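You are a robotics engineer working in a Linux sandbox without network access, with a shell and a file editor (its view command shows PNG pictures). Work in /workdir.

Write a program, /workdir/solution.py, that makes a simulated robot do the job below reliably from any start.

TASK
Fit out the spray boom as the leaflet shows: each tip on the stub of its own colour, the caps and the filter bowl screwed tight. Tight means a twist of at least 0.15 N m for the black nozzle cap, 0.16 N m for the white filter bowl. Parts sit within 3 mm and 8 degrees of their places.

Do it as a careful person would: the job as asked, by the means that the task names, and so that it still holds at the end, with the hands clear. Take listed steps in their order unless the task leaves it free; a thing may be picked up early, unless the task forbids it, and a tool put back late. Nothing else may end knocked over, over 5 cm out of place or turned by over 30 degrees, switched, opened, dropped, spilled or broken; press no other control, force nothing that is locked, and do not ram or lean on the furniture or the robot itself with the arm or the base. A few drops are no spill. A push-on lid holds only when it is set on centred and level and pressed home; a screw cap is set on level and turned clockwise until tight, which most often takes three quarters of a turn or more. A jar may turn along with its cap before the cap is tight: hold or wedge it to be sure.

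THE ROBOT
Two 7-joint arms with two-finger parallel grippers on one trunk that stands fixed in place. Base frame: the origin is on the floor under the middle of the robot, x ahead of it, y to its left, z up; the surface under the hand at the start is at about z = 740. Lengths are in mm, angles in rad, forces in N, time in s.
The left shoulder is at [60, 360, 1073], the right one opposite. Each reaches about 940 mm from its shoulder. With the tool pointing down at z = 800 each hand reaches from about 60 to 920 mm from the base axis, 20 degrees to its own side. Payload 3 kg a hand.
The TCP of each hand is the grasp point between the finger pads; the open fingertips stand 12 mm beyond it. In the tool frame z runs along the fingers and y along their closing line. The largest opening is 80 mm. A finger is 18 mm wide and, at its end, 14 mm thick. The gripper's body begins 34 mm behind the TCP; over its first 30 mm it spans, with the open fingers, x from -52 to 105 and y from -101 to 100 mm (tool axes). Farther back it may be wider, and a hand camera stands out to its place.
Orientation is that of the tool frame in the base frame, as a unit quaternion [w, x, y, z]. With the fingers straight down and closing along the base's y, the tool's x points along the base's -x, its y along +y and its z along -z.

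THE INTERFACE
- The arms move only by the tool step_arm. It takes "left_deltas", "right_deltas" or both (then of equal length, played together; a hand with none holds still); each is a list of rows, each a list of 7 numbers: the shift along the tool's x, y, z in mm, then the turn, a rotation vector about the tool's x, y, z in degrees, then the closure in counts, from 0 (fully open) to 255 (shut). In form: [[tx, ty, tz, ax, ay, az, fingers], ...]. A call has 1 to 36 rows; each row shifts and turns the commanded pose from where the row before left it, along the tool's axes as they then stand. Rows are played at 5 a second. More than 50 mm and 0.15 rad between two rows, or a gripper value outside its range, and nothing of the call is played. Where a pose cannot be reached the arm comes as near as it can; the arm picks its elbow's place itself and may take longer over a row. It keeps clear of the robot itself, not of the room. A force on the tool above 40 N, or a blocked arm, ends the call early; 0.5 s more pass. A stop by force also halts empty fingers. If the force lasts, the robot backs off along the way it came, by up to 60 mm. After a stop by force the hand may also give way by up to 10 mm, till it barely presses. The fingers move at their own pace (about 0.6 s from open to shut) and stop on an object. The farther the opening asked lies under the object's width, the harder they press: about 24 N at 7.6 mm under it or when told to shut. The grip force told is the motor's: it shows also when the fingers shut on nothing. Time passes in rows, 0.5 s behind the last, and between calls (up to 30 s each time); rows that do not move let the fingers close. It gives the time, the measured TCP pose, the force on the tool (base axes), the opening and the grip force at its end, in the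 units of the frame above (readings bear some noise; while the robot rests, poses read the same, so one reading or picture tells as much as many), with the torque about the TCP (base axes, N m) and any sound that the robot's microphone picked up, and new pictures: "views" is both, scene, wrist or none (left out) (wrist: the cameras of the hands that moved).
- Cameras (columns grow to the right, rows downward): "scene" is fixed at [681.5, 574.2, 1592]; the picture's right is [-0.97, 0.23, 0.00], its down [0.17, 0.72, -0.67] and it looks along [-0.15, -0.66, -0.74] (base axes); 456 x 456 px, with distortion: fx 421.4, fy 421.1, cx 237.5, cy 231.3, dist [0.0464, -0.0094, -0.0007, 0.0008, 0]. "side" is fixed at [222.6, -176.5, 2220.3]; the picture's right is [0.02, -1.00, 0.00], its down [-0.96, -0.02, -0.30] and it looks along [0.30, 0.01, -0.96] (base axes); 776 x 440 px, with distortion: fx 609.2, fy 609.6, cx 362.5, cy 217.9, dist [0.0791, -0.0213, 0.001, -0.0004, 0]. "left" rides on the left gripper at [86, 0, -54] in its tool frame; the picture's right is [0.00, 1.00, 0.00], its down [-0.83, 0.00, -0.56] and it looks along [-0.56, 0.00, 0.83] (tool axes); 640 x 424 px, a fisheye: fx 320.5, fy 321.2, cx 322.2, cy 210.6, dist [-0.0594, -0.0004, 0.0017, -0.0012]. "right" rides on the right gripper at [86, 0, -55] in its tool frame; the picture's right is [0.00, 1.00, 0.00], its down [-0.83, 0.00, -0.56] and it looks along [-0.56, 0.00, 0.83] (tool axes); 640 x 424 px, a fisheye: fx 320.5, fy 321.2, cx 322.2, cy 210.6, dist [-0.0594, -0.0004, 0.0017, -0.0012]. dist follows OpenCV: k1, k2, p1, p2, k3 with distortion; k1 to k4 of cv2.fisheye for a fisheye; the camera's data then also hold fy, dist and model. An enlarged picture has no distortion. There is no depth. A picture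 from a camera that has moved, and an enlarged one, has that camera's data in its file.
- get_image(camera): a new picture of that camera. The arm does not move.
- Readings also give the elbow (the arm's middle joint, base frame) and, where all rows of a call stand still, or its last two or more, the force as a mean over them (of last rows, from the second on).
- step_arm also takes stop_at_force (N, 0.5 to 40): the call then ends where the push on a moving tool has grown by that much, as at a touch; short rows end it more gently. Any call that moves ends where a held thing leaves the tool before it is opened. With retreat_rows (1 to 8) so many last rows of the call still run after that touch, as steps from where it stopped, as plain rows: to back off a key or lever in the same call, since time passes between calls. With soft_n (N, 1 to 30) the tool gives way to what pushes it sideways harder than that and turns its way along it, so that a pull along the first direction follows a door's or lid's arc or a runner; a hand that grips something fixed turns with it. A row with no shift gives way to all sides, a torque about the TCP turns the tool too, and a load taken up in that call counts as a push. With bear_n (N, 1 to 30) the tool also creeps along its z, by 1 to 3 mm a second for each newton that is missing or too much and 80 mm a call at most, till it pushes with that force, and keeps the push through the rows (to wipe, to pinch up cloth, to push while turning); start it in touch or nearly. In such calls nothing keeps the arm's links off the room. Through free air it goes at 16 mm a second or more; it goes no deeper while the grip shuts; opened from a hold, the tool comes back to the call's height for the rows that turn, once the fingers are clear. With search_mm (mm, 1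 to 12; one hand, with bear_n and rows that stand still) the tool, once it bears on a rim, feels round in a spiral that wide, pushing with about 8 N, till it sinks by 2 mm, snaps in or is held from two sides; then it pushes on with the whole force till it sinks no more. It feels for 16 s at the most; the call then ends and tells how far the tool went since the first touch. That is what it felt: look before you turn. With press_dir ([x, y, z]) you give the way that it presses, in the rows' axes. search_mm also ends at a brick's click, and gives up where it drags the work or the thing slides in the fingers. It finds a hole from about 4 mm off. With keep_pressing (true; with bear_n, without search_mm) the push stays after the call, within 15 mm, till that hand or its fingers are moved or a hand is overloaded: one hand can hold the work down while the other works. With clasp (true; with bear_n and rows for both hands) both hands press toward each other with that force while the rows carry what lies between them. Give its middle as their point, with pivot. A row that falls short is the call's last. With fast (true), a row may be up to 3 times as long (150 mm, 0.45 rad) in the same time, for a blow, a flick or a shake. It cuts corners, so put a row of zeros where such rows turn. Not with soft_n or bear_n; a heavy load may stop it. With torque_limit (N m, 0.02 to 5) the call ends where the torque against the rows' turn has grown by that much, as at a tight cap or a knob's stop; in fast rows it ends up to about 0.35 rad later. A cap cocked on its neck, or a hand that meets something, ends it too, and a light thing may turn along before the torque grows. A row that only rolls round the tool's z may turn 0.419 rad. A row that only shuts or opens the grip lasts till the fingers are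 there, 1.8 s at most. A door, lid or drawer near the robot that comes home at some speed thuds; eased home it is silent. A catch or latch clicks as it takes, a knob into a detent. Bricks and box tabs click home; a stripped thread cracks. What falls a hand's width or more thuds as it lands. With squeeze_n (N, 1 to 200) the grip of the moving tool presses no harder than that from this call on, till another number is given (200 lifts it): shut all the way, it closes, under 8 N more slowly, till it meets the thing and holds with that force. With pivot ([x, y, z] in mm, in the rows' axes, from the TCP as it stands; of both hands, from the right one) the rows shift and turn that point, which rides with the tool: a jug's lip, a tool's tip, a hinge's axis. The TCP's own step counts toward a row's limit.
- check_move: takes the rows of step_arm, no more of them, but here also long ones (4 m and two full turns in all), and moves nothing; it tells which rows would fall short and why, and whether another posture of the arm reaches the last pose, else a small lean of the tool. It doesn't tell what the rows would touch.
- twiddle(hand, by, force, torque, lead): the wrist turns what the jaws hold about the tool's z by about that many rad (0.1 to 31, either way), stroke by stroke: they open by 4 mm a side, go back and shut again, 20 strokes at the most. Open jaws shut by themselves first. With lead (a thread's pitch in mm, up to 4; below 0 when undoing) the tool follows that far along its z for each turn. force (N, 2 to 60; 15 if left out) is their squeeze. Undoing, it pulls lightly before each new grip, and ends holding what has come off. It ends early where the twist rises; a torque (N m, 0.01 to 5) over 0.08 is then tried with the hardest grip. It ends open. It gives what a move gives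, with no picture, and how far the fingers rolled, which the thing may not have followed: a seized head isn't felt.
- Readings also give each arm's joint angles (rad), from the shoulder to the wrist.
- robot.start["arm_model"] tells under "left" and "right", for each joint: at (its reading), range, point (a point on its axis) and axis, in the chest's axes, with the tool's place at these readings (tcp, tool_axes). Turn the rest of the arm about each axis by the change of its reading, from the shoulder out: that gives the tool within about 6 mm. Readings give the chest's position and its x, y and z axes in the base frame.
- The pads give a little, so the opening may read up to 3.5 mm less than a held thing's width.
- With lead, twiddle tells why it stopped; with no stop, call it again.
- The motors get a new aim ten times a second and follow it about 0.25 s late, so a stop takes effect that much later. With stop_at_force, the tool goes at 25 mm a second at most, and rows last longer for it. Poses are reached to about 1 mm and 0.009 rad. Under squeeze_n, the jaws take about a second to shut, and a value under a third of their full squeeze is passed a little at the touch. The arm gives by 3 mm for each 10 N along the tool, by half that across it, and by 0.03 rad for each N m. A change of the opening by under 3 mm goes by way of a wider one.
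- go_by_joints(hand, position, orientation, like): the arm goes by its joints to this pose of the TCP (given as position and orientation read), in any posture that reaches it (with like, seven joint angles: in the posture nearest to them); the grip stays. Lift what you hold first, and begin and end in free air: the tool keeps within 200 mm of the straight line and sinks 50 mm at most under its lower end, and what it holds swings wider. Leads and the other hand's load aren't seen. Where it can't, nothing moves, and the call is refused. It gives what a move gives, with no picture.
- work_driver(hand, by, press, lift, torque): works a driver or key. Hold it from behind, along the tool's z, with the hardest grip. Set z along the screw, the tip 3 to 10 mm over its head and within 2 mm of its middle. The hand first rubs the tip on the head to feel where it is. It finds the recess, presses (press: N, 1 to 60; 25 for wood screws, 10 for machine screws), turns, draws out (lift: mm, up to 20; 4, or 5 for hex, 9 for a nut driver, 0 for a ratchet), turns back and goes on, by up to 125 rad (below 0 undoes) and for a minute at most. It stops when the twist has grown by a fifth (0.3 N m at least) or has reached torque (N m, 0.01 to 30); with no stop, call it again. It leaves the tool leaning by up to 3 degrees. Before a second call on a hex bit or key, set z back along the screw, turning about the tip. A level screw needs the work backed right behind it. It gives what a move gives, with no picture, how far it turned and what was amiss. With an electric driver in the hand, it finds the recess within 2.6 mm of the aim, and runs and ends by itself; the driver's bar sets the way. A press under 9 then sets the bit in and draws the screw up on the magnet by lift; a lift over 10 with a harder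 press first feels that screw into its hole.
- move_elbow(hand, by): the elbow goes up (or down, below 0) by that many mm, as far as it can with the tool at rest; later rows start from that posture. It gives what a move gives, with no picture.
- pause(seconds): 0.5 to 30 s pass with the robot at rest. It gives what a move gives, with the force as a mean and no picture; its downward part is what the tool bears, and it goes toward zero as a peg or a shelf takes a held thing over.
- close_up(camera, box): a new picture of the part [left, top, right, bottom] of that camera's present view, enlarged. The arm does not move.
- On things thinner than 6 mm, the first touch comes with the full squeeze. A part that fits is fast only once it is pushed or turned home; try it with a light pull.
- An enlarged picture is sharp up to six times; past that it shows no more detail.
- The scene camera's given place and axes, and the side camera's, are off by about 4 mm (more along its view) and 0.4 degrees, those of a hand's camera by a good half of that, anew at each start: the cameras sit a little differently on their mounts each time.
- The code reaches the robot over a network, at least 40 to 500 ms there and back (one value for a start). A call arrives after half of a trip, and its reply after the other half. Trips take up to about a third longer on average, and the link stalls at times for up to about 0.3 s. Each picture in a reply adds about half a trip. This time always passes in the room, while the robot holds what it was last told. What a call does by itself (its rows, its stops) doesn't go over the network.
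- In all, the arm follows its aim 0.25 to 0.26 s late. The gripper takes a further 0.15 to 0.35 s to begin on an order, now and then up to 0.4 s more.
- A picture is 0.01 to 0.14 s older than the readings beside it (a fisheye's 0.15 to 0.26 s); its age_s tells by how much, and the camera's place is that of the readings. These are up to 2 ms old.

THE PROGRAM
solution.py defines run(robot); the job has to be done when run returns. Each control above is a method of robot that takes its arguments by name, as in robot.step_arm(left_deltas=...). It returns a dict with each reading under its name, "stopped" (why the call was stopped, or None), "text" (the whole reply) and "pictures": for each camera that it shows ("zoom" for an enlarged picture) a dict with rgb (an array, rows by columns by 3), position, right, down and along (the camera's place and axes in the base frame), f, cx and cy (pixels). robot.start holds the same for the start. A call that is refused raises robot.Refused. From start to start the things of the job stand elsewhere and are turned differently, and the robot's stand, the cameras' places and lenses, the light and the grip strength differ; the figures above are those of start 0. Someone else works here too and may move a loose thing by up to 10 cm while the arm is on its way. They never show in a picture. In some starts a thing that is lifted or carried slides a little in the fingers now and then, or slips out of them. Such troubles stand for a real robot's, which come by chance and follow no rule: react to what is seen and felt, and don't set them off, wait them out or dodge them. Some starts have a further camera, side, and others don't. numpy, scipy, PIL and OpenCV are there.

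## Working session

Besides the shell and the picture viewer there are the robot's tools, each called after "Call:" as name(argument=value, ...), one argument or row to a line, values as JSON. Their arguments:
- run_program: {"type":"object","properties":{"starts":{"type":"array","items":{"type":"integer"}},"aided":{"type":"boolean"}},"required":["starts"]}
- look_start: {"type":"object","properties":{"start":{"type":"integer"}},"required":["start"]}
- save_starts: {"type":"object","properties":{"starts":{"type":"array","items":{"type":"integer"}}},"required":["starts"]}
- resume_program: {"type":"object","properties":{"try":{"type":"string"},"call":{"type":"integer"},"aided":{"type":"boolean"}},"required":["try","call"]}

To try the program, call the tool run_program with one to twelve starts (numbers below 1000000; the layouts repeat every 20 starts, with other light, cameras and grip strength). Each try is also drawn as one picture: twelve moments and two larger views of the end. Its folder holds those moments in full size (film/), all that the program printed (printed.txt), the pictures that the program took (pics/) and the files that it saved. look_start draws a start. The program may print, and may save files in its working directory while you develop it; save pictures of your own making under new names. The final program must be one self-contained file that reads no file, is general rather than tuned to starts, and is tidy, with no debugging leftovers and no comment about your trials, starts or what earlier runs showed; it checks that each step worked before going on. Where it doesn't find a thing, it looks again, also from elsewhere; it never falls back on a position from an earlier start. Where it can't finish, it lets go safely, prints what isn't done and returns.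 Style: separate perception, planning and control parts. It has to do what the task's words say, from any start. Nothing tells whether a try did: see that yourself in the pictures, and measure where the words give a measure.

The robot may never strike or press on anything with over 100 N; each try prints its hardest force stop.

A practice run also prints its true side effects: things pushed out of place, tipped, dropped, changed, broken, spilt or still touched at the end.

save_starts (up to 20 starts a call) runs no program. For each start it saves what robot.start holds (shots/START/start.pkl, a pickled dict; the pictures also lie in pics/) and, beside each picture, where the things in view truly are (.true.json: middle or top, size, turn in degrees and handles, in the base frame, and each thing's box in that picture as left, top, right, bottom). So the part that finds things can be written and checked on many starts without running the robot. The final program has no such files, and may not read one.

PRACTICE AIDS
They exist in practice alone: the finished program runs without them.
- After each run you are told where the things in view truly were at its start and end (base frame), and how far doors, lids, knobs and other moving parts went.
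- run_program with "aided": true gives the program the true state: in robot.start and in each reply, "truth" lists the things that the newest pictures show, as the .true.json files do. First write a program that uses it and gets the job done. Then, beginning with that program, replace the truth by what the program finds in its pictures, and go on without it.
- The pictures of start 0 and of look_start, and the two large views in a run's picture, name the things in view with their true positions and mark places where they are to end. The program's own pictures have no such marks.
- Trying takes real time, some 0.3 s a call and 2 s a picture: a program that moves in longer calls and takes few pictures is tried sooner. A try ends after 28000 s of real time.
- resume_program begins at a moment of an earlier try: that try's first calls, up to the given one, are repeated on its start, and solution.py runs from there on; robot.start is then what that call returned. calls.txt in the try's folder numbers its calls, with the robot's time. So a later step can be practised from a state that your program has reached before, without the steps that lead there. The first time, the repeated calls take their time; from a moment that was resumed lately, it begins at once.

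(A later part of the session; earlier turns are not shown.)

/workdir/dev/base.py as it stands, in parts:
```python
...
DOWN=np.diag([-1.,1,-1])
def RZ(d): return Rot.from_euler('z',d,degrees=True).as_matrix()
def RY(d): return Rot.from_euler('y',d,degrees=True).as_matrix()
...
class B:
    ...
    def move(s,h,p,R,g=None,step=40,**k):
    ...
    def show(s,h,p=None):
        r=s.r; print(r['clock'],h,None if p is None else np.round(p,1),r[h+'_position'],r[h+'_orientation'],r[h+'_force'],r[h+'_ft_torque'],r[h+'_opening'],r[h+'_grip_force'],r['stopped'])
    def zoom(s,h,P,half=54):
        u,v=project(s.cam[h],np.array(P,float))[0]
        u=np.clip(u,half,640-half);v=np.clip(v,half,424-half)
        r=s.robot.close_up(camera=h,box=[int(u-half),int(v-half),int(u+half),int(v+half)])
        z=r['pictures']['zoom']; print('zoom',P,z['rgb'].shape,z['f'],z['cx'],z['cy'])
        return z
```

Call:
run_program(
  starts=[0],
)

```text
start 0: the program ran to its end; ended at 19 s after 23 calls; force stops 0; side effects: none; picture: runs/004_start0/film.png
truly, at the start (base frame, mm): white nozzle strainer middle [556.0, 291.0, 753.0], turned -171.0 degrees; brass swirl core middle [674.0, 263.0, 766.0], turned -79.0 degrees; green nozzle tip middle [604.0, -283.0, 748.0], turned 124.0 degrees; white nozzle strainer middle [554.0, 104.0, 753.0], turned 9.0 degrees; brass swirl core middle [683.0, 218.0, 766.0], turned -79.0 degrees; yellow nozzle tip middle [588.0, -36.0, 748.0], turned 121.0 degrees; white nozzle strainer middle [484.0, 53.0, 753.0], turned -52.0 degrees; brass swirl core middle [692.0, 173.0, 766.0], turned -79.0 degrees; red nozzle tip middle [617.0, -617.0, 748.0], turned -71.0 degrees; white nozzle strainer middle [577.0, 144.0, 753.0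], turned -161.0 degrees; brass swirl core middle [700.0, 128.0, 766.0], turned -79.0 degrees; blue nozzle tip middle [707.0, -299.0, 748.0], turned -74.0 degrees; orange filter screen middle [588.0, 36.0, 762.0], turned -105.0 degrees; black nozzle cap middle [727.0, -201.0, 751.0], turned 145.0 degrees; black nozzle cap middle [476.0, -402.0, 751.0], turned -101.0 degrees; black nozzle cap middle [866.0, -247.0, 751.0], turned -99.0 degrees
truly, at the end (base frame, mm): white nozzle strainer middle [556.0, 291.0, 753.0], turned -171.0 degrees; brass swirl core middle [674.0, 263.0, 766.0], turned -79.0 degrees; green nozzle tip middle [604.0, -283.0, 748.0], turned 124.0 degrees; white nozzle strainer middle [554.0, 104.0, 753.0], turned 9.0 degrees; brass swirl core middle [683.0, 218.0, 766.0], turned -79.0 degrees; yellow nozzle tip middle [588.0, -36.0, 748.0], turned 121.0 degrees; white nozzle strainer middle [484.0, 53.0, 753.0], turned -52.0 degrees; brass swirl core middle [692.0, 173.0, 766.0], turned -79.0 degrees; red nozzle tip middle [617.0, -617.0, 748.0], turned -71.0 degrees; white nozzle strainer middle [577.0, 144.0, 753.0], turned -161.0 degrees; brass swirl core middle [700.0, 128.0, 766.0], turned -79.0 degrees; blue nozzle tip middle [707.0, -299.0, 748.0], turned -74.0 degrees; orange filter screen middle [588.0, 36.0, 762.0], turned -105.0 degrees; black nozzle cap middle [727.0, -201.0, 751.0], turned 145.0 degrees; black nozzle cap middle [476.0, -402.0, 751.0], turned -101.0 degrees; black nozzle cap middle [866.0, -247.0, 751.0], turned -99.0 degrees
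5.1 left [470.  60. 830.] [470.3, 59.5, 830.6] [0.302, -0.002, 0.953, -0.002] [0.4, 0.3, -0.1] [0.0, -0.05, 0.0] 80.2 0.2 None
zoom [554, 104, 753] (640, 640, 3) 1740.6 -85.7 347.4
zoom [588, 36, 762] (640, 640, 3) 1806.4 525.2 179.0
zoom [588, -36, 748] (640, 640, 3) 1511.1 977.4 295.2
7.0 left [560. 100. 870.] [559.5, 99.9, 869.4] [0.298, 0.002, 0.954, 0.002] [0.1, 0.1, -0.8] [-0.03, -0.07, 0.01] 80.2 0.0 None
zoom [700, 128, 766] (640, 640, 3) 1824.9 123.0 371.6
zoom [655, 50, 815] (640, 640, 3) 1671.5 766.8 107.4
9.3 left [ 590. -110.  880.] [590.7, -110.3, 880.9] [0.298, 0.0, 0.954, 0.004] [-0.2, 0.1, -0.3] [-0.01, 0.0, -0.04] 80.2 0.1 None
zoom [655, -110, 800] (640, 640, 3) 1389.4 330.1 421.3
zoom [655, -20, 800] (640, 640, 3) 1035.1 -240.6 408.2
12.2 left [ 500.  200. 1000.] [499.2, 201.4, 996.8] [0.005, 0.001, 1.0, -0.004] [0.8, -0.5, -0.6] [0.07, 0.0, 0.0] 80.2 0.1 None
16.5 right [ 410. -402.  830.] [409.2, -402.5, 830.1] [0.302, -0.001, 0.953, 0.0] [0.0, 0.1, -0.5] [0.0, -0.03, 0.03] 80.0 0.1 None
zoom [476, -402, 751] (640, 640, 3) 1838.9 321.0 437.3
19.2 right [ 690. -560.  850.] [689.3, -559.9, 849.2] [0.298, -0.002, 0.955, 0.002] [-0.8, -0.3, 0.6] [-0.04, -0.02, -0.04] 80.0 0.1 None
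```

```bash
cd /workdir; cat > dev/mont.py <<'E'
import sys,cv2,numpy as np
# mont.py out cols w files...
out,cols,w=sys.argv[1],int(sys.argv[2]),int(sys.argv[3]); ims=[]
for f in sys.argv[4:]:
    im=cv2.imread(f); h=int(im.shape[0]*w/im.shape[1]); im=cv2.resize(im,(w,h),interpolation=cv2.INTER_AREA if w<im.shape[1] else cv2.INTER_CUBIC)
    cv2.putText(im,f.split('/')[-1][:-4],(3,14),0,.5,(0,255,255),1); ims.append(im)
H=max(i.shape[0] for i in ims)
ims=[np.pad(i,((0,H-i.shape[0]),(0,0),(0,0))) for i in ims]
while len(ims)%cols: ims.append(np.zeros_like(ims[0]))
cv2.imwrite(out,np.vstack([np.hstack(ims[i:i+cols]) for i in range(0,len(ims),cols)]))
E
ls runs/004_start0/pics/*.png; P=runs/004_start0/pics; python3 dev/mont.py dev/m.png 3 660 $P/00[1-9]_zoom.png;  python3 dev/mont.py dev/m2.png 4 500 $P/0[12]?_zoom.png
```

```text
runs/004_start0/pics/000_left.png
runs/004_start0/pics/000_right.png
runs/004_start0/pics/000_scene.png
runs/004_start0/pics/000_side.png
runs/004_start0/pics/001_zoom.png
runs/004_start0/pics/002_zoom.png
runs/004_start0/pics/003_zoom.png
runs/004_start0/pics/004_zoom.png
runs/004_start0/pics/005_zoom.png
runs/004_start0/pics/006_zoom.png
runs/004_start0/pics/007_zoom.png
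runs/004_start0/pics/008_zoom.png
runs/004_start0/pics/009_zoom.png
runs/004_start0/pics/010_left.png
runs/004_start0/pics/012_zoom.png
runs/004_start0/pics/013_zoom.png
runs/004_start0/pics/014_zoom.png
runs/004_start0/pics/015_left.png
runs/004_start0/pics/016_zoom.png
runs/004_start0/pics/017_zoom.png
runs/004_start0/pics/018_left.png
runs/004_start0/pics/019_zoom.png
runs/004_start0/pics/020_zoom.png
runs/004_start0/pics/023_right.png
runs/004_start0/pics/024_zoom.png
runs/004_start0/pics/025_right.png
```

View /workdir/dev/m.png

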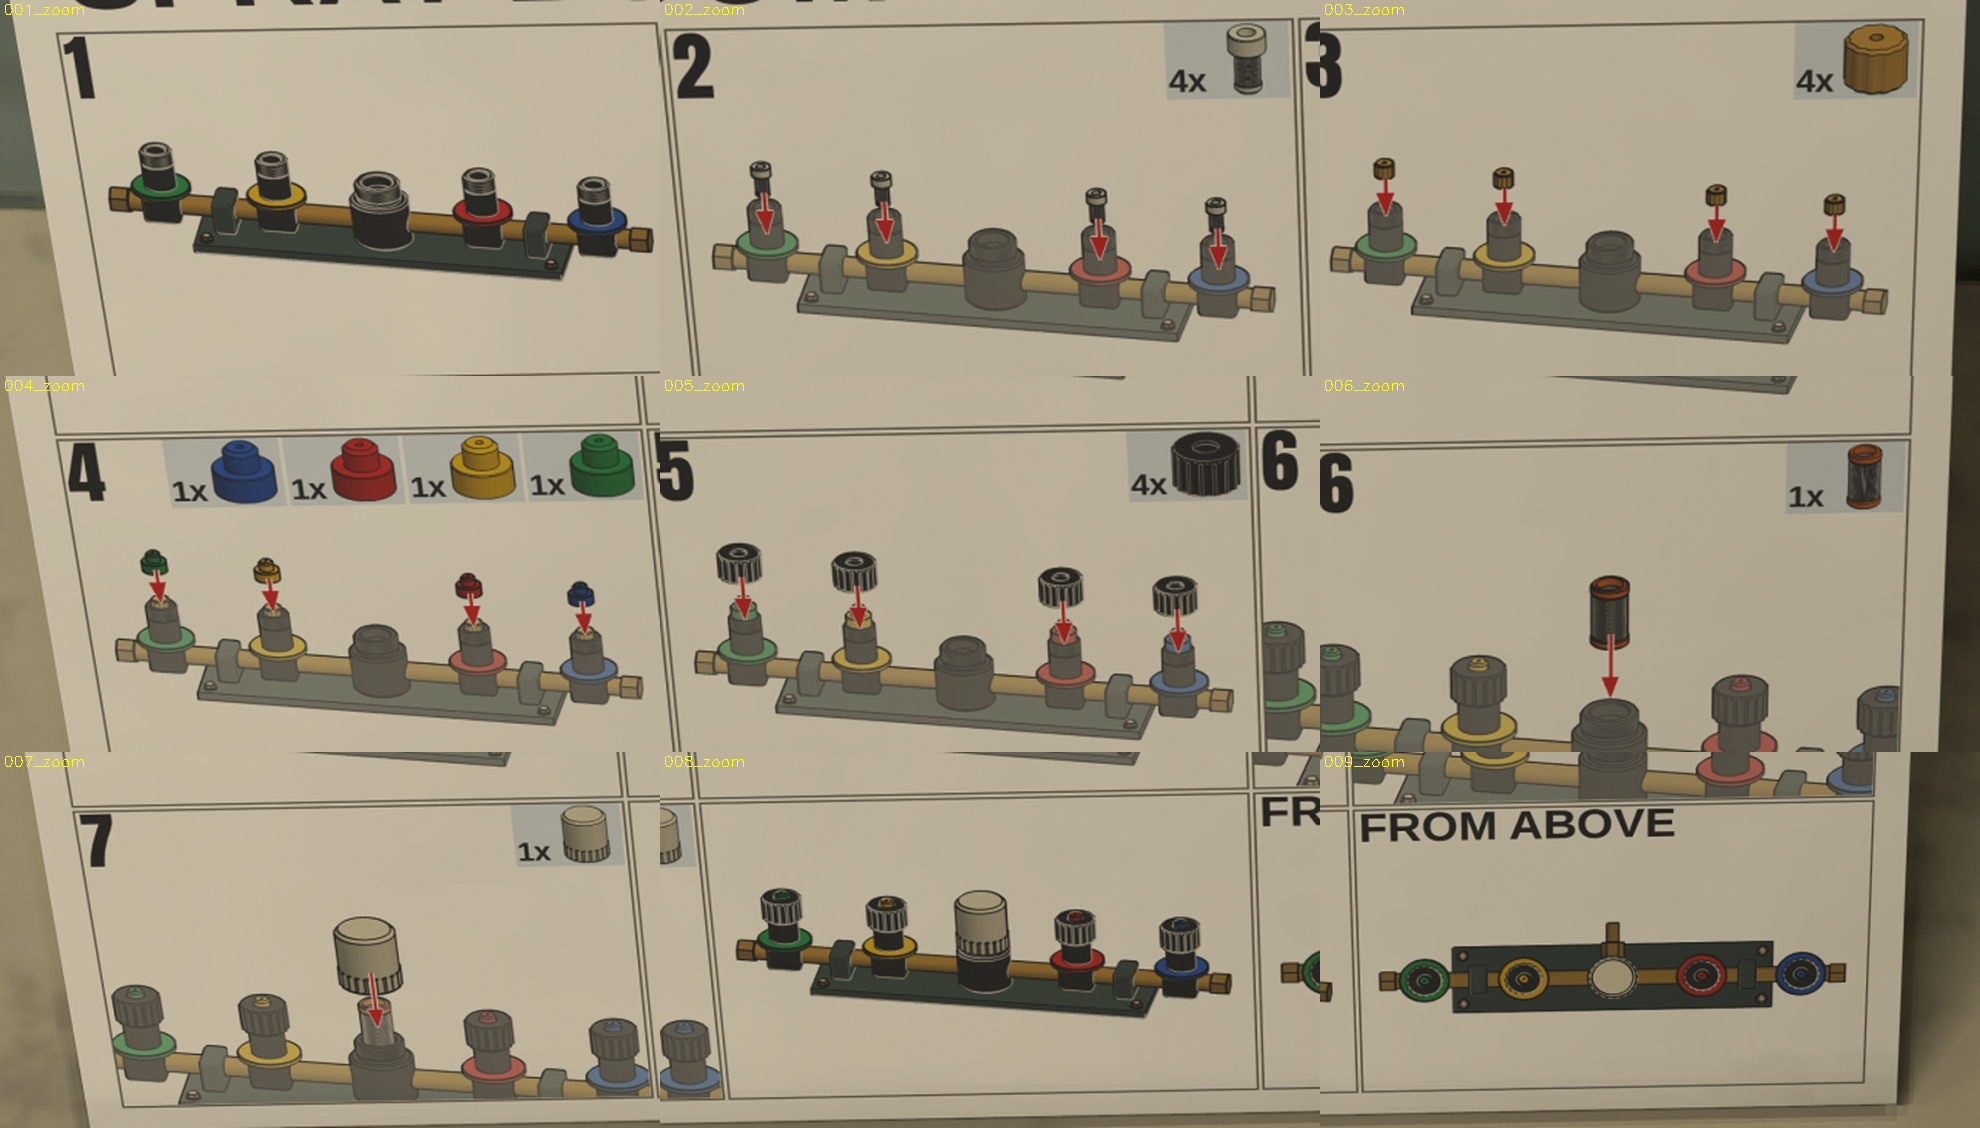

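View /workdir/dev/m2.png

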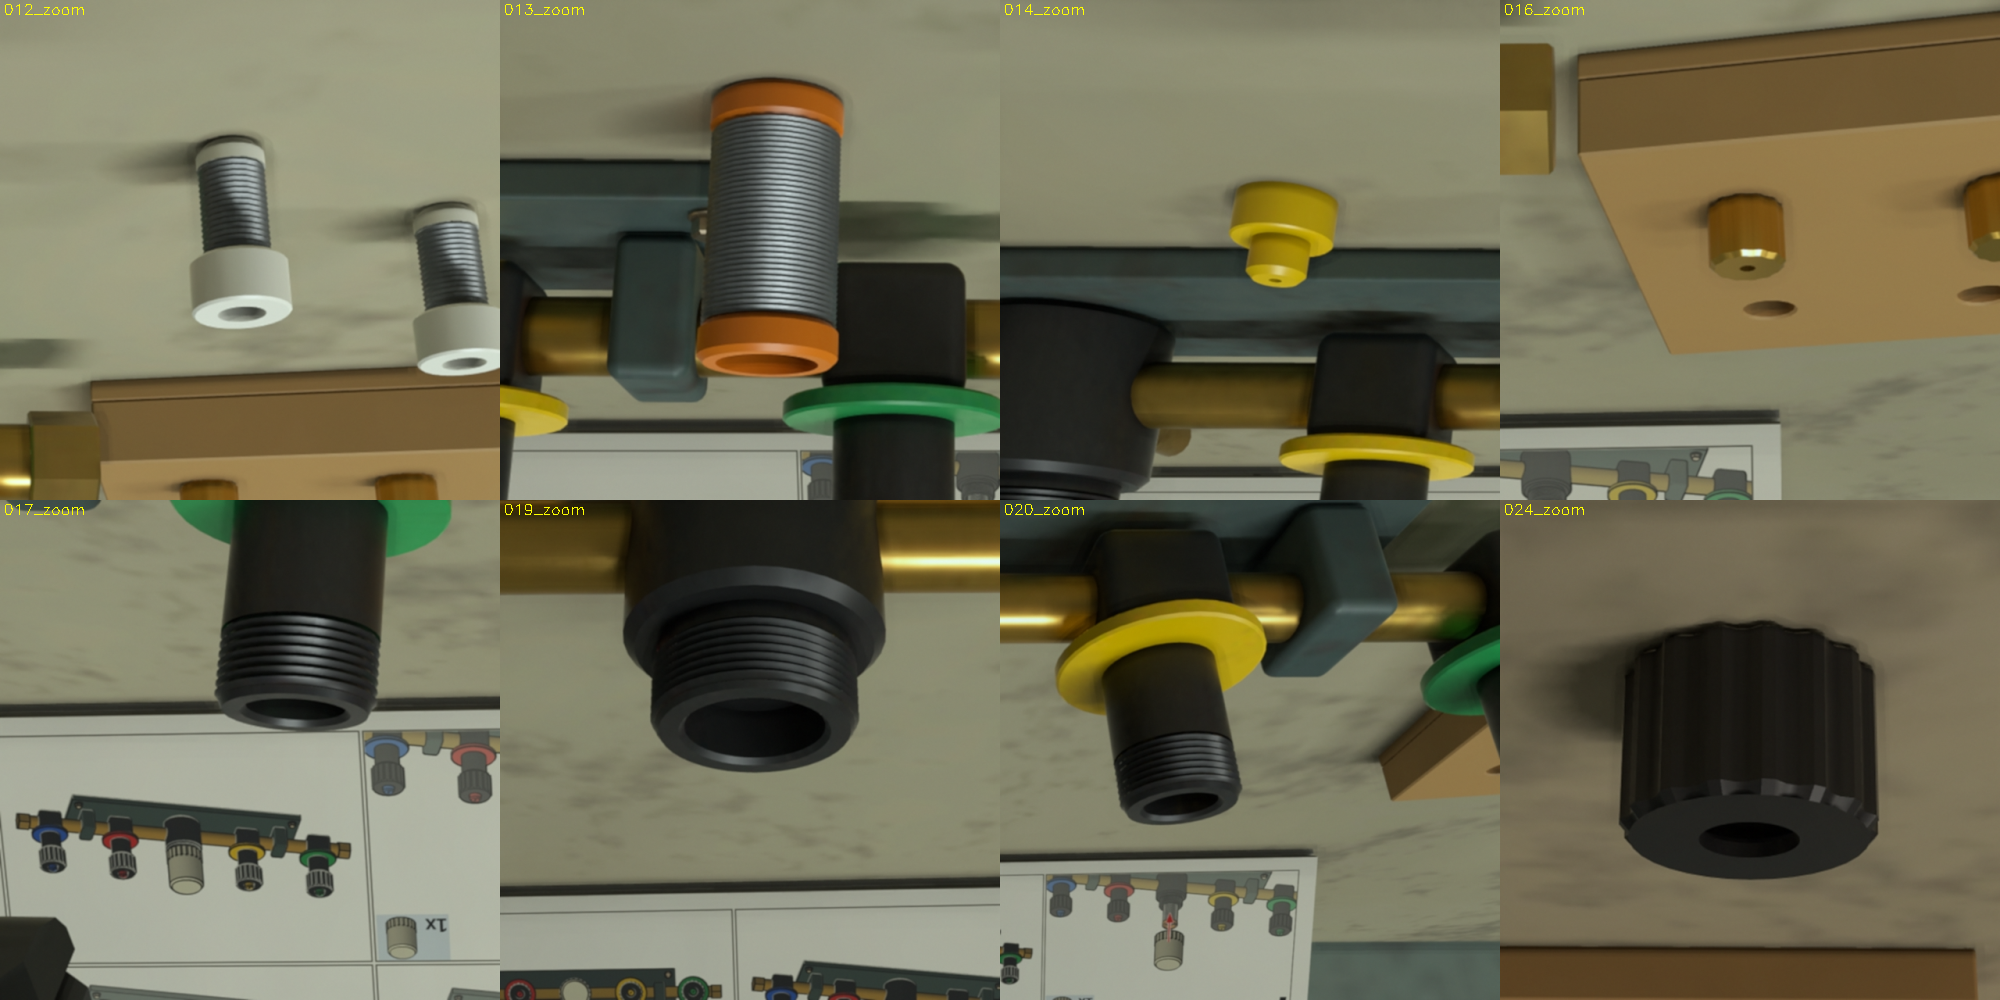

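```bash
cd /workdir; cat runs/004_start0/pics/012_zoom.json runs/004_start0/pics/010_left.json; cat dev/base.py > solution.py; cat >> solution.py <<'E'
def run(robot):
    b=B(robot)
    h='left'
    b.move(h,[600,100,900],DOWN)
    for i in range(3):
        b.r=robot.step_arm(left_deltas=[[0,0,0,0,0,0,0]]); b.show(h)
    for i in range(3):
        b.r=robot.pause(seconds=0.5); b.show(h)
    print('small steps x')
    for i in range(6):
        b.r=robot.step_arm(left_deltas=[[0.3,0,0,0,0,0,0]]); b.show(h)
    for i in range(6):
        b.r=robot.step_arm(left_deltas=[[-0.3,0,0,0,0,0,0]]); b.show(h)
    print('corrections')
    for tgt in ([650,50,880],[655,-110,890],[500,200,860]):
        for i in range(5): b.move(h,tgt,DOWN)
    print('fingers')
    for g in (0,128,200,210,215,220,255):
        b.r=robot.step_arm(left_deltas=[[0,0,0,0,0,0,g]]); b.show(h)
        if g in (0,128,200,255):
            robot.close_up(camera='left',box=[140,240,500,420] if g==0 else [230,240,414,424])
    b.g[h]=128
    b.move(h,[500,200,860],DOWN)
    b.move('right',[500,-20,900],Rot.from_euler('x',50,degrees=True).as_matrix()@RZ(90)@DOWN,views='wrist')
    b.zoom('right',[500,200,860],50)
    b.move('left',[500,200,860],RZ(-90)@DOWN)
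    b.zoom('right',[500,200,860],50)
E
```

```text
{"position": [368.6, 58.9, 825.5], "right": [-0.0028, 1.0, -0.0045], "down": [0.3536, 0.0053, 0.9354], "along": [0.9354, 0.001, -0.3536], "f": 1740.6, "cx": -85.7, "cy": 347.4, "age_s": 0.218}{"position": [368.8, 59.0, 826.2], "right": [-0.0049, 1.0, -0.0047], "down": [0.3536, 0.0061, 0.9354], "along": [0.9354, 0.003, -0.3536], "f": 320.5, "cx": 322.2, "cy": 210.6, "fy": 321.2, "dist": [-0.0594, -0.0004, 0.0017, -0.0012], "model": "fisheye", "age_s": 0.228}
```

Call:
run_program(
  starts=[0],
)

```text
start 0: the program ran to its end; ended at 50 s after 50 calls; force stops 0; side effects: none; picture: runs/005_start0/film.png
truly, at the start (base frame, mm): white nozzle strainer middle [556.0, 291.0, 753.0], turned -171.0 degrees; brass swirl core middle [674.0, 263.0, 766.0], turned -79.0 degrees; green nozzle tip middle [604.0, -283.0, 748.0], turned 124.0 degrees; white nozzle strainer middle [554.0, 104.0, 753.0], turned 9.0 degrees; brass swirl core middle [683.0, 218.0, 766.0], turned -79.0 degrees; yellow nozzle tip middle [588.0, -36.0, 748.0], turned 121.0 degrees; white nozzle strainer middle [484.0, 53.0, 753.0], turned -52.0 degrees; brass swirl core middle [692.0, 173.0, 766.0], turned -79.0 degrees; red nozzle tip middle [617.0, -617.0, 748.0], turned -71.0 degrees; white nozzle strainer middle [577.0, 144.0, 753.0], turned -161.0 degrees; brass swirl core middle [700.0, 128.0, 766.0], turned -79.0 degrees; blue nozzle tip middle [707.0, -299.0, 748.0], turned -74.0 degrees; orange filter screen middle [588.0, 36.0, 762.0], turned -105.0 degrees; black nozzle cap middle [727.0, -201.0, 751.0], turned 145.0 degrees; black nozzle cap middle [476.0, -402.0, 751.0], turned -101.0 degrees; black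 nozzle cap middle [866.0, -247.0, 751.0], turned -99.0 degrees
truly, at the end (base frame, mm): white nozzle strainer middle [556.0, 291.0, 753.0], turned -171.0 degrees; brass swirl core middle [674.0, 263.0, 766.0], turned -79.0 degrees; green nozzle tip middle [604.0, -283.0, 748.0], turned 124.0 degrees; white nozzle strainer middle [554.0, 104.0, 753.0], turned 9.0 degrees; brass swirl core middle [683.0, 218.0, 766.0], turned -79.0 degrees; yellow nozzle tip middle [588.0, -36.0, 748.0], turned 121.0 degrees; white nozzle strainer middle [484.0, 53.0, 753.0], turned -52.0 degrees; brass swirl core middle [692.0, 173.0, 766.0], turned -79.0 degrees; red nozzle tip middle [617.0, -617.0, 748.0], turned -71.0 degrees; white nozzle strainer middle [577.0, 144.0, 753.0], turned -161.0 degrees; brass swirl core middle [700.0, 128.0, 766.0], turned -79.0 degrees; blue nozzle tip middle [707.0, -299.0, 748.0], turned -74.0 degrees; orange filter screen middle [588.0, 36.0, 762.0], turned -105.0 degrees; black nozzle cap middle [727.0, -201.0, 751.0], turned 145.0 degrees; black nozzle cap middle [476.0, -402.0, 751.0], turned -101.0 degrees; black nozzle cap middle [866.0, -247.0, 751.0], turned -99.0 degrees
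.001, 1.0, 0.001] [0.6, 0.0, 0.2] [-0.02, 0.02, 0.01] 80.2 0.1 None
24.0 left [ 655. -110.  890.] [655.2, -109.8, 889.0] [0.0, -0.001, 1.0, 0.0] [0.0, 0.0, -0.5] [-0.02, 0.01, 0.0] 80.2 0.1 None
24.8 left [ 655. -110.  890.] [655.4, -109.8, 890.1] [0.0, 0.003, 1.0, 0.0] [-0.4, 0.3, 0.5] [0.0, 0.0, 0.0] 80.2 0.0 None
25.6 left [ 655. -110.  890.] [655.4, -109.7, 890.1] [0.0, 0.0, 1.0, 0.0] [-0.4, -0.3, -0.2] [0.0, 0.02, -0.01] 80.2 0.1 None
26.5 left [ 655. -110.  890.] [655.4, -109.7, 890.1] [0.0, 0.0, 1.0, 0.0] [0.5, 0.1, 0.4] [-0.02, -0.01, -0.01] 80.2 0.2 None
28.9 left [500. 200. 860.] [498.3, 199.3, 858.8] [0.002, 0.0, 1.0, -0.002] [0.2, 0.0, 0.2] [0.02, 0.02, 0.0] 80.2 0.0 None
29.7 left [500. 200. 860.] [499.9, 199.9, 859.7] [-0.002, 0.0, 1.0, -0.001] [-0.5, 0.6, -0.4] [-0.01, -0.02, 0.0] 80.2 0.0 None
30.5 left [500. 200. 860.] [500.2, 199.9, 859.7] [0.002, 0.001, 1.0, 0.002] [-0.3, -0.6, 0.7] [0.0, 0.06, 0.03] 80.2 0.1 None
31.4 left [500. 200. 860.] [500.1, 200.1, 859.5] [0.0, 0.0, 1.0, -0.003] [0.3, 0.0, -1.2] [0.02, -0.04, 0.0] 80.2 0.1 None
32.2 left [500. 200. 860.] [500.0, 200.0, 860.9] [0.001, 0.001, 1.0, 0.002] [0.2, 0.0, -0.1] [-0.01, -0.05, -0.01] 80.2 0.1 None
fingers
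33.0 left None [500.0, 200.0, 860.7] [0.001, 0.0, 1.0, 0.002] [0.4, -0.6, 0.2] [-0.01, 0.04, -0.01] 80.2 0.1 None
34.4 left None [500.0, 200.0, 860.7] [0.001, 0.0, 1.0, 0.002] [0.7, -0.4, 0.8] [-0.03, 0.03, -0.01] 39.9 0.1 None
35.9 left None [500.0, 200.0, 860.7] [0.001, 0.0, 1.0, 0.002] [-0.7, -0.5, -0.6] [-0.03, 0.0, 0.0] 16.9 0.0 None
37.4 left None [500.0, 200.0, 860.7] [0.001, 0.0, 1.0, 0.002] [0.4, 0.5, -0.1] [0.0, -0.03, -0.03] 14.1 0.1 None
39.0 left None [500.0, 200.0, 860.7] [0.001, 0.0, 1.0, 0.002] [-0.7, 0.0, -0.5] [0.01, -0.03, -0.04] 12.8 0.1 None
40.3 left None [500.0, 200.0, 860.7] [0.001, 0.0, 1.0, 0.002] [-0.2, -0.5, 0.2] [-0.01, 0.03, 0.0] 11.3 0.2 None
41.5 left None [500.0, 200.0, 860.7] [0.001, 0.0, 1.0, 0.002] [0.8, 0.2, 0.3] [-0.04, 0.0, -0.02] 0.0 17.8 None
43.1 left [500. 200. 860.] [500.0, 200.1, 859.6] [0.001, 0.001, 1.0, 0.002] [0.9, -0.3, -0.2] [0.01, -0.01, 0.01] 39.9 0.1 None
46.3 right [500. -20. 900.] [499.3, -19.3, 900.4] [-0.299, 0.642, -0.639, -0.299] [0.2, -0.3, 0.1] [-0.03, -0.05, 0.01] 80.0 0.1 None
zoom [500, 200, 860] (640, 640, 3) 1989.6 334.0 181.6
49.6 left [500. 200. 860.] [500.4, 200.3, 860.3] [0.0, 0.707, 0.708, -0.002] [0.2, 0.2, -0.9] [0.01, -0.02, -0.01] 39.9 0.0 None
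zoom [500, 200, 860] (640, 640, 3) 1989.6 334.0 181.6
```

```bash
cd /workdir; cat runs/005_start0/printed.txt; ls runs/005_start0/pics
```

```text
1.5 left [600. 100. 900.] [600.5, 99.3, 900.0] [-0.002, -0.001, 1.0, 0.0] [0.4, -0.1, 0.6] [0.03, -0.04, 0.02] 80.2 0.2 None
2.3 left None [600.6, 99.5, 899.7] [0.0, 0.0, 1.0, 0.0] [0.8, -0.9, 0.6] [0.04, 0.01, -0.04] 80.2 0.0 None
3.1 left None [600.6, 99.5, 899.8] [0.0, 0.0, 1.0, 0.0] [-1.0, -1.0, -1.5] [0.02, -0.03, -0.01] 80.2 0.0 None
3.9 left None [600.6, 99.5, 899.8] [0.0, 0.0, 1.0, 0.0] [0.8, -1.0, -0.2] [0.01, -0.03, -0.02] 80.2 0.0 None
5.0 left None [600.6, 99.5, 899.8] [0.0, 0.0, 1.0, 0.0] [0.6, 0.1, 0.5] [0.0, 0.0, 0.01] 80.2 0.0 None
6.2 left None [600.6, 99.5, 899.8] [0.0, 0.0, 1.0, 0.0] [-0.5, 0.9, -1.0] [0.02, 0.0, -0.01] 80.2 0.1 None
7.3 left None [600.6, 99.5, 899.8] [0.0, 0.0, 1.0, 0.0] [0.4, -0.2, -0.2] [-0.02, -0.01, -0.01] 80.2 0.0 None
small steps x
8.1 left None [600.6, 99.5, 899.8] [0.0, 0.0, 1.0, 0.0] [1.3, -0.6, 0.4] [0.02, 0.01, -0.02] 80.2 0.0 None
8.9 left None [599.1, 99.7, 899.7] [0.0, 0.0, 1.0, 0.0] [0.4, -0.1, 0.3] [0.01, 0.04, -0.01] 80.2 0.0 None
9.8 left None [599.2, 99.7, 899.6] [0.0, 0.0, 1.0, 0.0] [-0.1, -0.6, 0.3] [-0.01, 0.05, -0.01] 80.2 0.1 None
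10.6 left None [599.2, 99.7, 899.6] [0.0, 0.0, 1.0, 0.0] [-0.6, -0.3, -0.8] [-0.02, -0.01, -0.01] 80.2 0.1 None
11.4 left None [598.4, 99.8, 899.7] [0.0, 0.0, 1.0, 0.0] [-0.3, 0.5, 0.3] [-0.02, 0.0, -0.03] 80.2 0.0 None
12.2 left None [598.4, 99.8, 899.6] [0.0, 0.0, 1.0, 0.0] [0.7, -0.6, -0.3] [-0.01, -0.03, -0.01] 80.2 0.1 None
13.1 left None [598.4, 99.9, 899.6] [0.0, 0.0, 1.0, 0.0] [-0.1, -0.1, -0.6] [0.04, 0.0, -0.03] 80.2 0.1 None
13.9 left None [599.2, 99.8, 899.6] [0.0, 0.0, 1.0, 0.0] [0.3, -0.3, -0.4] [-0.01, 0.01, 0.01] 80.2 0.0 None
14.7 left None [599.2, 99.7, 899.6] [0.0, 0.0, 1.0, 0.0] [-0.5, 0.2, -0.1] [0.0, 0.02, -0.03] 80.2 0.1 None
15.6 left None [599.2, 99.7, 899.7] [0.0, 0.0, 1.0, 0.0] [-0.1, 0.6, 0.2] [0.0, 0.01, 0.02] 80.2 0.0 None
16.4 left None [599.5, 100.7, 899.7] [0.0, 0.0, 1.0, 0.0] [0.4, 0.3, -0.4] [0.05, 0.01, -0.01] 80.2 0.1 None
17.2 left None [599.5, 100.7, 899.9] [0.0, 0.0, 1.0, 0.0] [0.0, 0.2, -0.4] [0.01, 0.02, -0.01] 80.2 0.1 None
corrections
18.2 left [650.  50. 880.] [650.9, 50.2, 880.3] [-0.001, 0.0, 1.0, 0.001] [-0.2, 0.4, -0.1] [-0.01, 0.01, 0.01] 80.2 0.0 None
19.1 left [650.  50. 880.] [650.2, 49.6, 879.6] [0.0, 0.0, 1.0, 0.0] [-0.2, 1.0, 0.8] [0.0, 0.0, 0.0] 80.2 0.1 None
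19.9 left [650.  50. 880.] [649.1, 49.6, 879.5] [0.0, 0.0, 1.0, 0.0] [-0.2, 1.1, 0.0] [-0.02, -0.01, 0.01] 80.2 0.0 None
20.7 left [650.  50. 880.] [650.3, 49.3, 880.7] [0.0, 0.0, 1.0, 0.0] [-0.1, 0.3, 0.5] [0.04, 0.0, 0.01] 80.2 0.0 None
21.5 left [650.  50. 880.] [650.4, 51.0, 879.3] [0.0, -0.001, 1.0, 0.0] [-0.6, 0.5, -0.5] [-0.01, 0.01, 0.0] 80.2 0.1 None
23.1 left [ 655. -110.  890.] [653.6, -111.1, 891.9] [0.0, -0.001, 1.0, 0.001] [0.6, 0.0, 0.2] [-0.02, 0.02, 0.01] 80.2 0.1 None
24.0 left [ 655. -110.  890.] [655.2, -109.8, 889.0] [0.0, -0.001, 1.0, 0.0] [0.0, 0.0, -0.5] [-0.02, 0.01, 0.0] 80.2 0.1 None
24.8 left [ 655. -110.  890.] [655.4, -109.8, 890.1] [0.0, 0.003, 1.0, 0.0] [-0.4, 0.3, 0.5] [0.0, 0.0, 0.0] 80.2 0.0 None
25.6 left [ 655. -110.  890.] [655.4, -109.7, 890.1] [0.0, 0.0, 1.0, 0.0] [-0.4, -0.3, -0.2] [0.0, 0.02, -0.01] 80.2 0.1 None
26.5 left [ 655. -110.  890.] [655.4, -109.7, 890.1] [0.0, 0.0, 1.0, 0.0] [0.5, 0.1, 0.4] [-0.02, -0.01, -0.01] 80.2 0.2 None
28.9 left [500. 200. 860.] [498.3, 199.3, 858.8] [0.002, 0.0, 1.0, -0.002] [0.2, 0.0, 0.2] [0.02, 0.02, 0.0] 80.2 0.0 None
29.7 left [500. 200. 860.] [499.9, 199.9, 859.7] [-0.002, 0.0, 1.0, -0.001] [-0.5, 0.6, -0.4] [-0.01, -0.02, 0.0] 80.2 0.0 None
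30.5 left [500. 200. 860.] [500.2, 199.9, 859.7] [0.002, 0.001, 1.0, 0.002] [-0.3, -0.6, 0.7] [0.0, 0.06, 0.03] 80.2 0.1 None
31.4 left [500. 200. 860.] [500.1, 200.1, 859.5] [0.0, 0.0, 1.0, -0.003] [0.3, 0.0, -1.2] [0.02, -0.04, 0.0] 80.2 0.1 None
32.2 left [500. 200. 860.] [500.0, 200.0, 860.9] [0.001, 0.001, 1.0, 0.002] [0.2, 0.0, -0.1] [-0.01, -0.05, -0.01] 80.2 0.1 None
fingers
33.0 left None [500.0, 200.0, 860.7] [0.001, 0.0, 1.0, 0.002] [0.4, -0.6, 0.2] [-0.01, 0.04, -0.01] 80.2 0.1 None
34.4 left None [500.0, 200.0, 860.7] [0.001, 0.0, 1.0, 0.002] [0.7, -0.4, 0.8] [-0.03, 0.03, -0.01] 39.9 0.1 None
35.9 left None [500.0, 200.0, 860.7] [0.001, 0.0, 1.0, 0.002] [-0.7, -0.5, -0.6] [-0.03, 0.0, 0.0] 16.9 0.0 None
37.4 left None [500.0, 200.0, 860.7] [0.001, 0.0, 1.0, 0.002] [0.4, 0.5, -0.1] [0.0, -0.03, -0.03] 14.1 0.1 None
39.0 left None [500.0, 200.0, 860.7] [0.001, 0.0, 1.0, 0.002] [-0.7, 0.0, -0.5] [0.01, -0.03, -0.04] 12.8 0.1 None
40.3 left None [500.0, 200.0, 860.7] [0.001, 0.0, 1.0, 0.002] [-0.2, -0.5, 0.2] [-0.01, 0.03, 0.0] 11.3 0.2 None
41.5 left None [500.0, 200.0, 860.7] [0.001, 0.0, 1.0, 0.002] [0.8, 0.2, 0.3] [-0.04, 0.0, -0.02] 0.0 17.8 None
43.1 left [500. 200. 860.] [500.0, 200.1, 859.6] [0.001, 0.001, 1.0, 0.002] [0.9, -0.3, -0.2] [0.01, -0.01, 0.01] 39.9 0.1 None
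46.3 right [500. -20. 900.] [499.3, -19.3, 900.4] [-0.299, 0.642, -0.639, -0.299] [0.2, -0.3, 0.1] [-0.03, -0.05, 0.01] 80.0 0.1 None
zoom [500, 200, 860] (640, 640, 3) 1989.6 334.0 181.6
49.6 left [500. 200. 860.] [500.4, 200.3, 860.3] [0.0, 0.707, 0.708, -0.002] [0.2, 0.2, -0.9] [0.01, -0.02, -0.01] 39.9 0.0 None
zoom [500, 200, 860] (640, 640, 3) 1989.6 334.0 181.6
000_left.json
000_left.png
000_right.json
000_right.png
000_scene.json
000_scene.png
000_side.json
000_side.png
041_zoom.json
041_zoom.png
044_zoom.json
044_zoom.png
046_zoom.json
046_zoom.png
052_zoom.json
052_zoom.png
054_right.json
054_right.png
056_zoom.json
056_zoom.png
058_zoom.json
058_zoom.png
```

```bash
cd /workdir; P=runs/005_start0/pics; python3 dev/mont.py dev/m.png 3 640 $P/04?_zoom.png $P/05?_zoom.png; cat $P/041_zoom.json; echo; cat $P/044_zoom.json
```

```text
{"position": [414.3, 200.1, 915.3], "right": [-0.0007, 1.0, 0.0035], "down": [0.8258, -0.0014, 0.5639], "along": [0.5639, 0.0033, -0.8258], "f": 385.7, "cx": 325.5, "cy": 115.3, "age_s": 0.244}
{"position": [414.3, 200.1, 915.3], "right": [-0.0006, 1.0, 0.0035], "down": [0.8258, -0.0015, 0.564], "along": [0.564, 0.0033, -0.8257], "f": 841.1, "cx": 320.6, "cy": -77.6, "age_s": 0.227}
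```

View /workdir/dev/m.png

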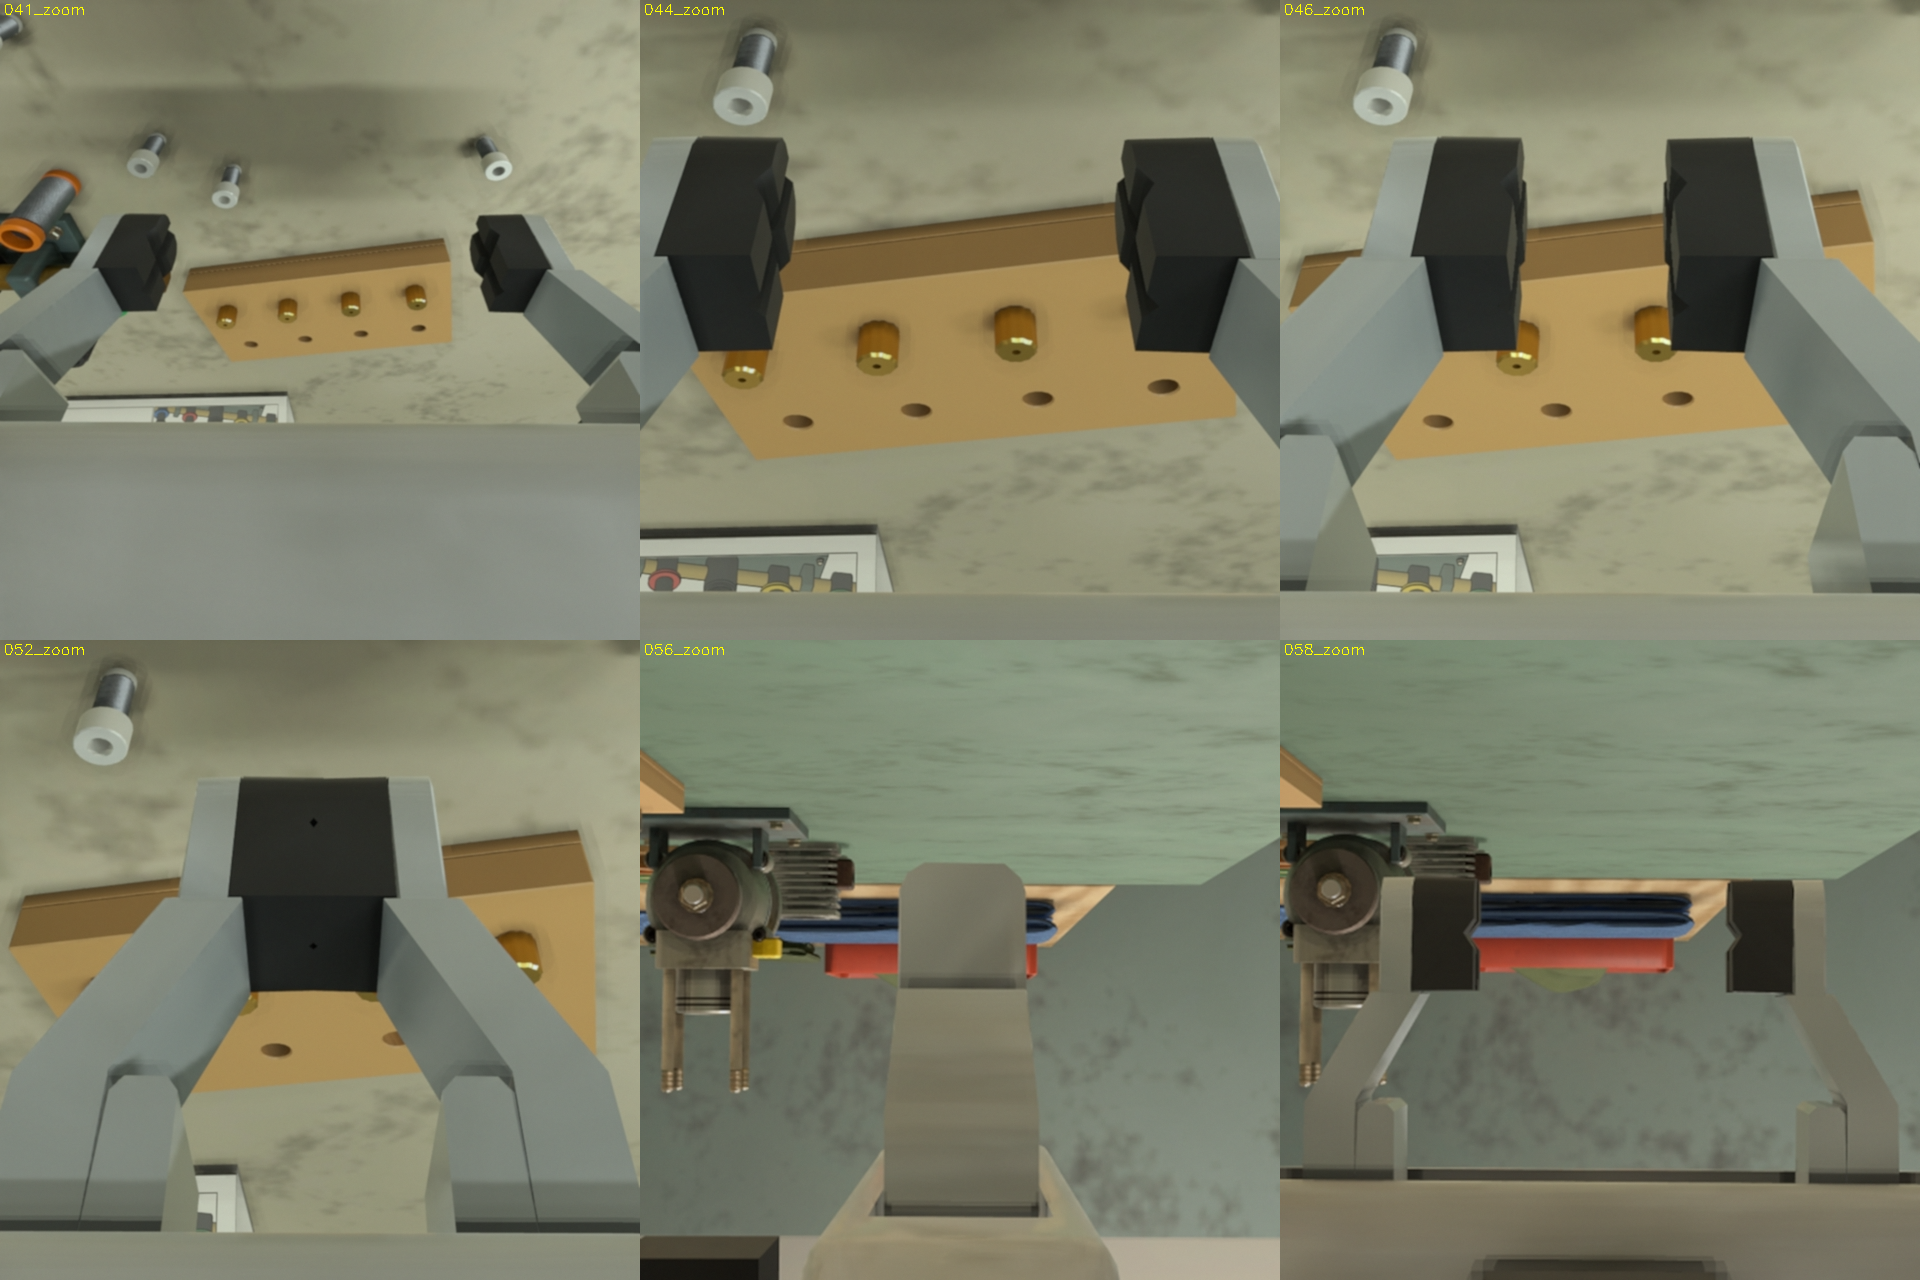

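```bash
cd /workdir; head -50 runs/003_start0/printed.txt; cat dev/base.py > solution.py; cat >> solution.py <<'E'
def run(robot):
    b=B(robot); D=[]
    def look(h,P,yaw,tilt,dist,half=54,tag=''):
        R=RZ(yaw)@RY(tilt)@DOWN
        campos=np.array(P)-dist*(R@np.array([-.56,0,.83]))
        p=campos-R@np.array([86,0,-54.5])
        b.move(h,p,R)
        b.r=robot.pause(seconds=0.5)
        r=robot.close_up(camera=h,box=[322-half,211-half,322+half,211+half])
        D.append((tag,h,P,r['pictures']['zoom'],{k:v for k,v in b.r.items() if k!='pictures'}))
    h='left'
    b.move(h,[600,100,950],DOWN)
    b.move('right',[500,-450,1000],DOWN)
    G=[657,50,800];Y=[657,-22,800];F=[657,-110,800]
    for yaw,tilt,dist in((0,0,170),(-60,0,170),(-120,0,170),(60,0,170),(0,25,170),(0,-30,170),(0,0,260),(-90,-25,160)):
        look(h,G,yaw,tilt,dist,60,'green')
    for yaw,tilt,dist in((0,0,170),(-90,0,170),(0,25,170),(0,-30,170)):
        look(h,F,yaw,tilt,dist,60,'neck')
    for yaw,tilt,dist in((0,0,170),(-90,0,170)):
        look(h,Y,yaw,tilt,dist,60,'yellow')
    for tag,P in (('strainer',[554,104,753]),('screen',[588,36,762]),('tip',[588,-36,748]),('core',[683,218,766])):
        for yaw,tilt,dist in((0,0,210),(0,25,210)): look(h,P,yaw,tilt,dist,54,tag)
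    b.move(h,[500,300,1000],DOWN)
    h='right'
    b.move(h,[600,-300,950],DOWN)
    for tag,P in (('red',[657,-198,800]),('blue',[657,-270,800])):
        for yaw,tilt,dist in((0,0,170),(90,0,170),(-60,0,170),(0,25,170),(0,-30,170)): look(h,P,yaw,tilt,dist,60,tag)
    for tag,P in (('cap',[476,-402,751]),('bowl',[770,-562,765])):
        for yaw,tilt,dist in((0,0,210),(0,25,210),(0,-25,210)): look(h,P,yaw,tilt,dist,60,tag)
    pickle.dump(D,open('D.pkl','wb'))
E
```

```text
clock: 2.0
left_position: [699.2, -1.1, 999.8]
left_orientation: [0.214, 0.001, 0.977, 0.0]
left_force: [0.3, 0.2, 0.5]
left_ft_torque: [0.02, -0.04, 0.01]
left_opening: 80.2
left_grip_force: 0.2
left_joint angles: [0.508, 0.476, 0.035, 1.705, -0.405, 0.621, 0.826]
left_elbow: [252.3, 249.9, 1317.7]
right_position: [551.0, -391.7, 1025.0]
right_orientation: [0.0, -0.001, 1.0, 0.0]
right_force: [0.3, 0.4, 0.5]
right_ft_torque: [-0.02, -0.01, 0.0]
right_opening: 80.0
right_grip_force: 0.1
right_joint angles: [-0.082, -0.108, 0.016, 2.323, 0.002, 0.927, -0.066]
right_elbow: [109.1, -362.0, 1397.5]
left joints allow a turn about the tool's z of: [4.712, -1.92]
chest position: [-0.2, 0.3, 1072.7]
chest axes: [[1.0, -0.0001, 0.0002], [0.0001, 1.0, -0.0002], [-0.0002, 0.0002, 1.0]]
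1.61 times; it has an f, cx and cy of its own {'position': array([ 5.9890e+02, -1.0000e+00,  1.0138e+03]), 'right': array([8.e-04, 1.e+00, 4.e-04]), 'down': array([ 5.150e-01, -8.000e-04,  8.572e-01]), 'along': array([ 8.572e-01, -4.000e-04, -5.150e-01]), 'f': 515.1, 'cx': 325.5, 'cy': 356.3, 'age_s': 0.245} (640, 640, 3)
clock: 4.3
left_position: [561.7, -109.6, 899.3]
left_orientation: [0.217, -0.001, 0.976, -0.001]
left_force: [-0.7, -0.3, -0.4]
left_ft_torque: [0.01, 0.0, -0.04]
left_opening: 80.2
left_grip_force: 0.2
left_joint angles: [0.81, 0.525, -0.038, 1.878, -0.621, 0.499, 1.297]
left_elbow: [216.4, 196.2, 1304.4]
right_position: [551.0, -392.3, 1024.6]
right_orientation: [0.0, 0.0, 1.0, 0.0]
right_force: [-0.3, 0.1, 0.4]
right_ft_torque: [0.01, 0.0, 0.03]
right_opening: 80.0
right_grip_force: 0.0
right_joint angles: [-0.082, -0.11, 0.016, 2.323, 0.002, 0.927, -0.068]
right_elbow: [105.1, -359.8, 1397.7]
left joints allow a turn about the tool's z of: [5.236, -1.745]
chest position: [-0.1, 0.0, 1072.7]
chest axes: [[1.0, -0.0001, 0.0001], [0.0001, 1.0, 0.0], [-0.0001, 0.0, 1.0]]
clock: 5.9
left_position: [649.7, -110.5, 900.6]
left_orientation: [-0.001, 0.0, 1.0, 0.003]
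left_force: [-0.1, -0.4, -0.8]
left_ft_torque: [0.03, 0.01, -0.02]
left_opening: 80.2
left_grip_force: 0.1
left_joint angles: [0.538, 0.857, 0.202, 1.227, -0.178, 1.082, 0.757]
left_elbow: [302.3, 196.1, 1218.8]
```

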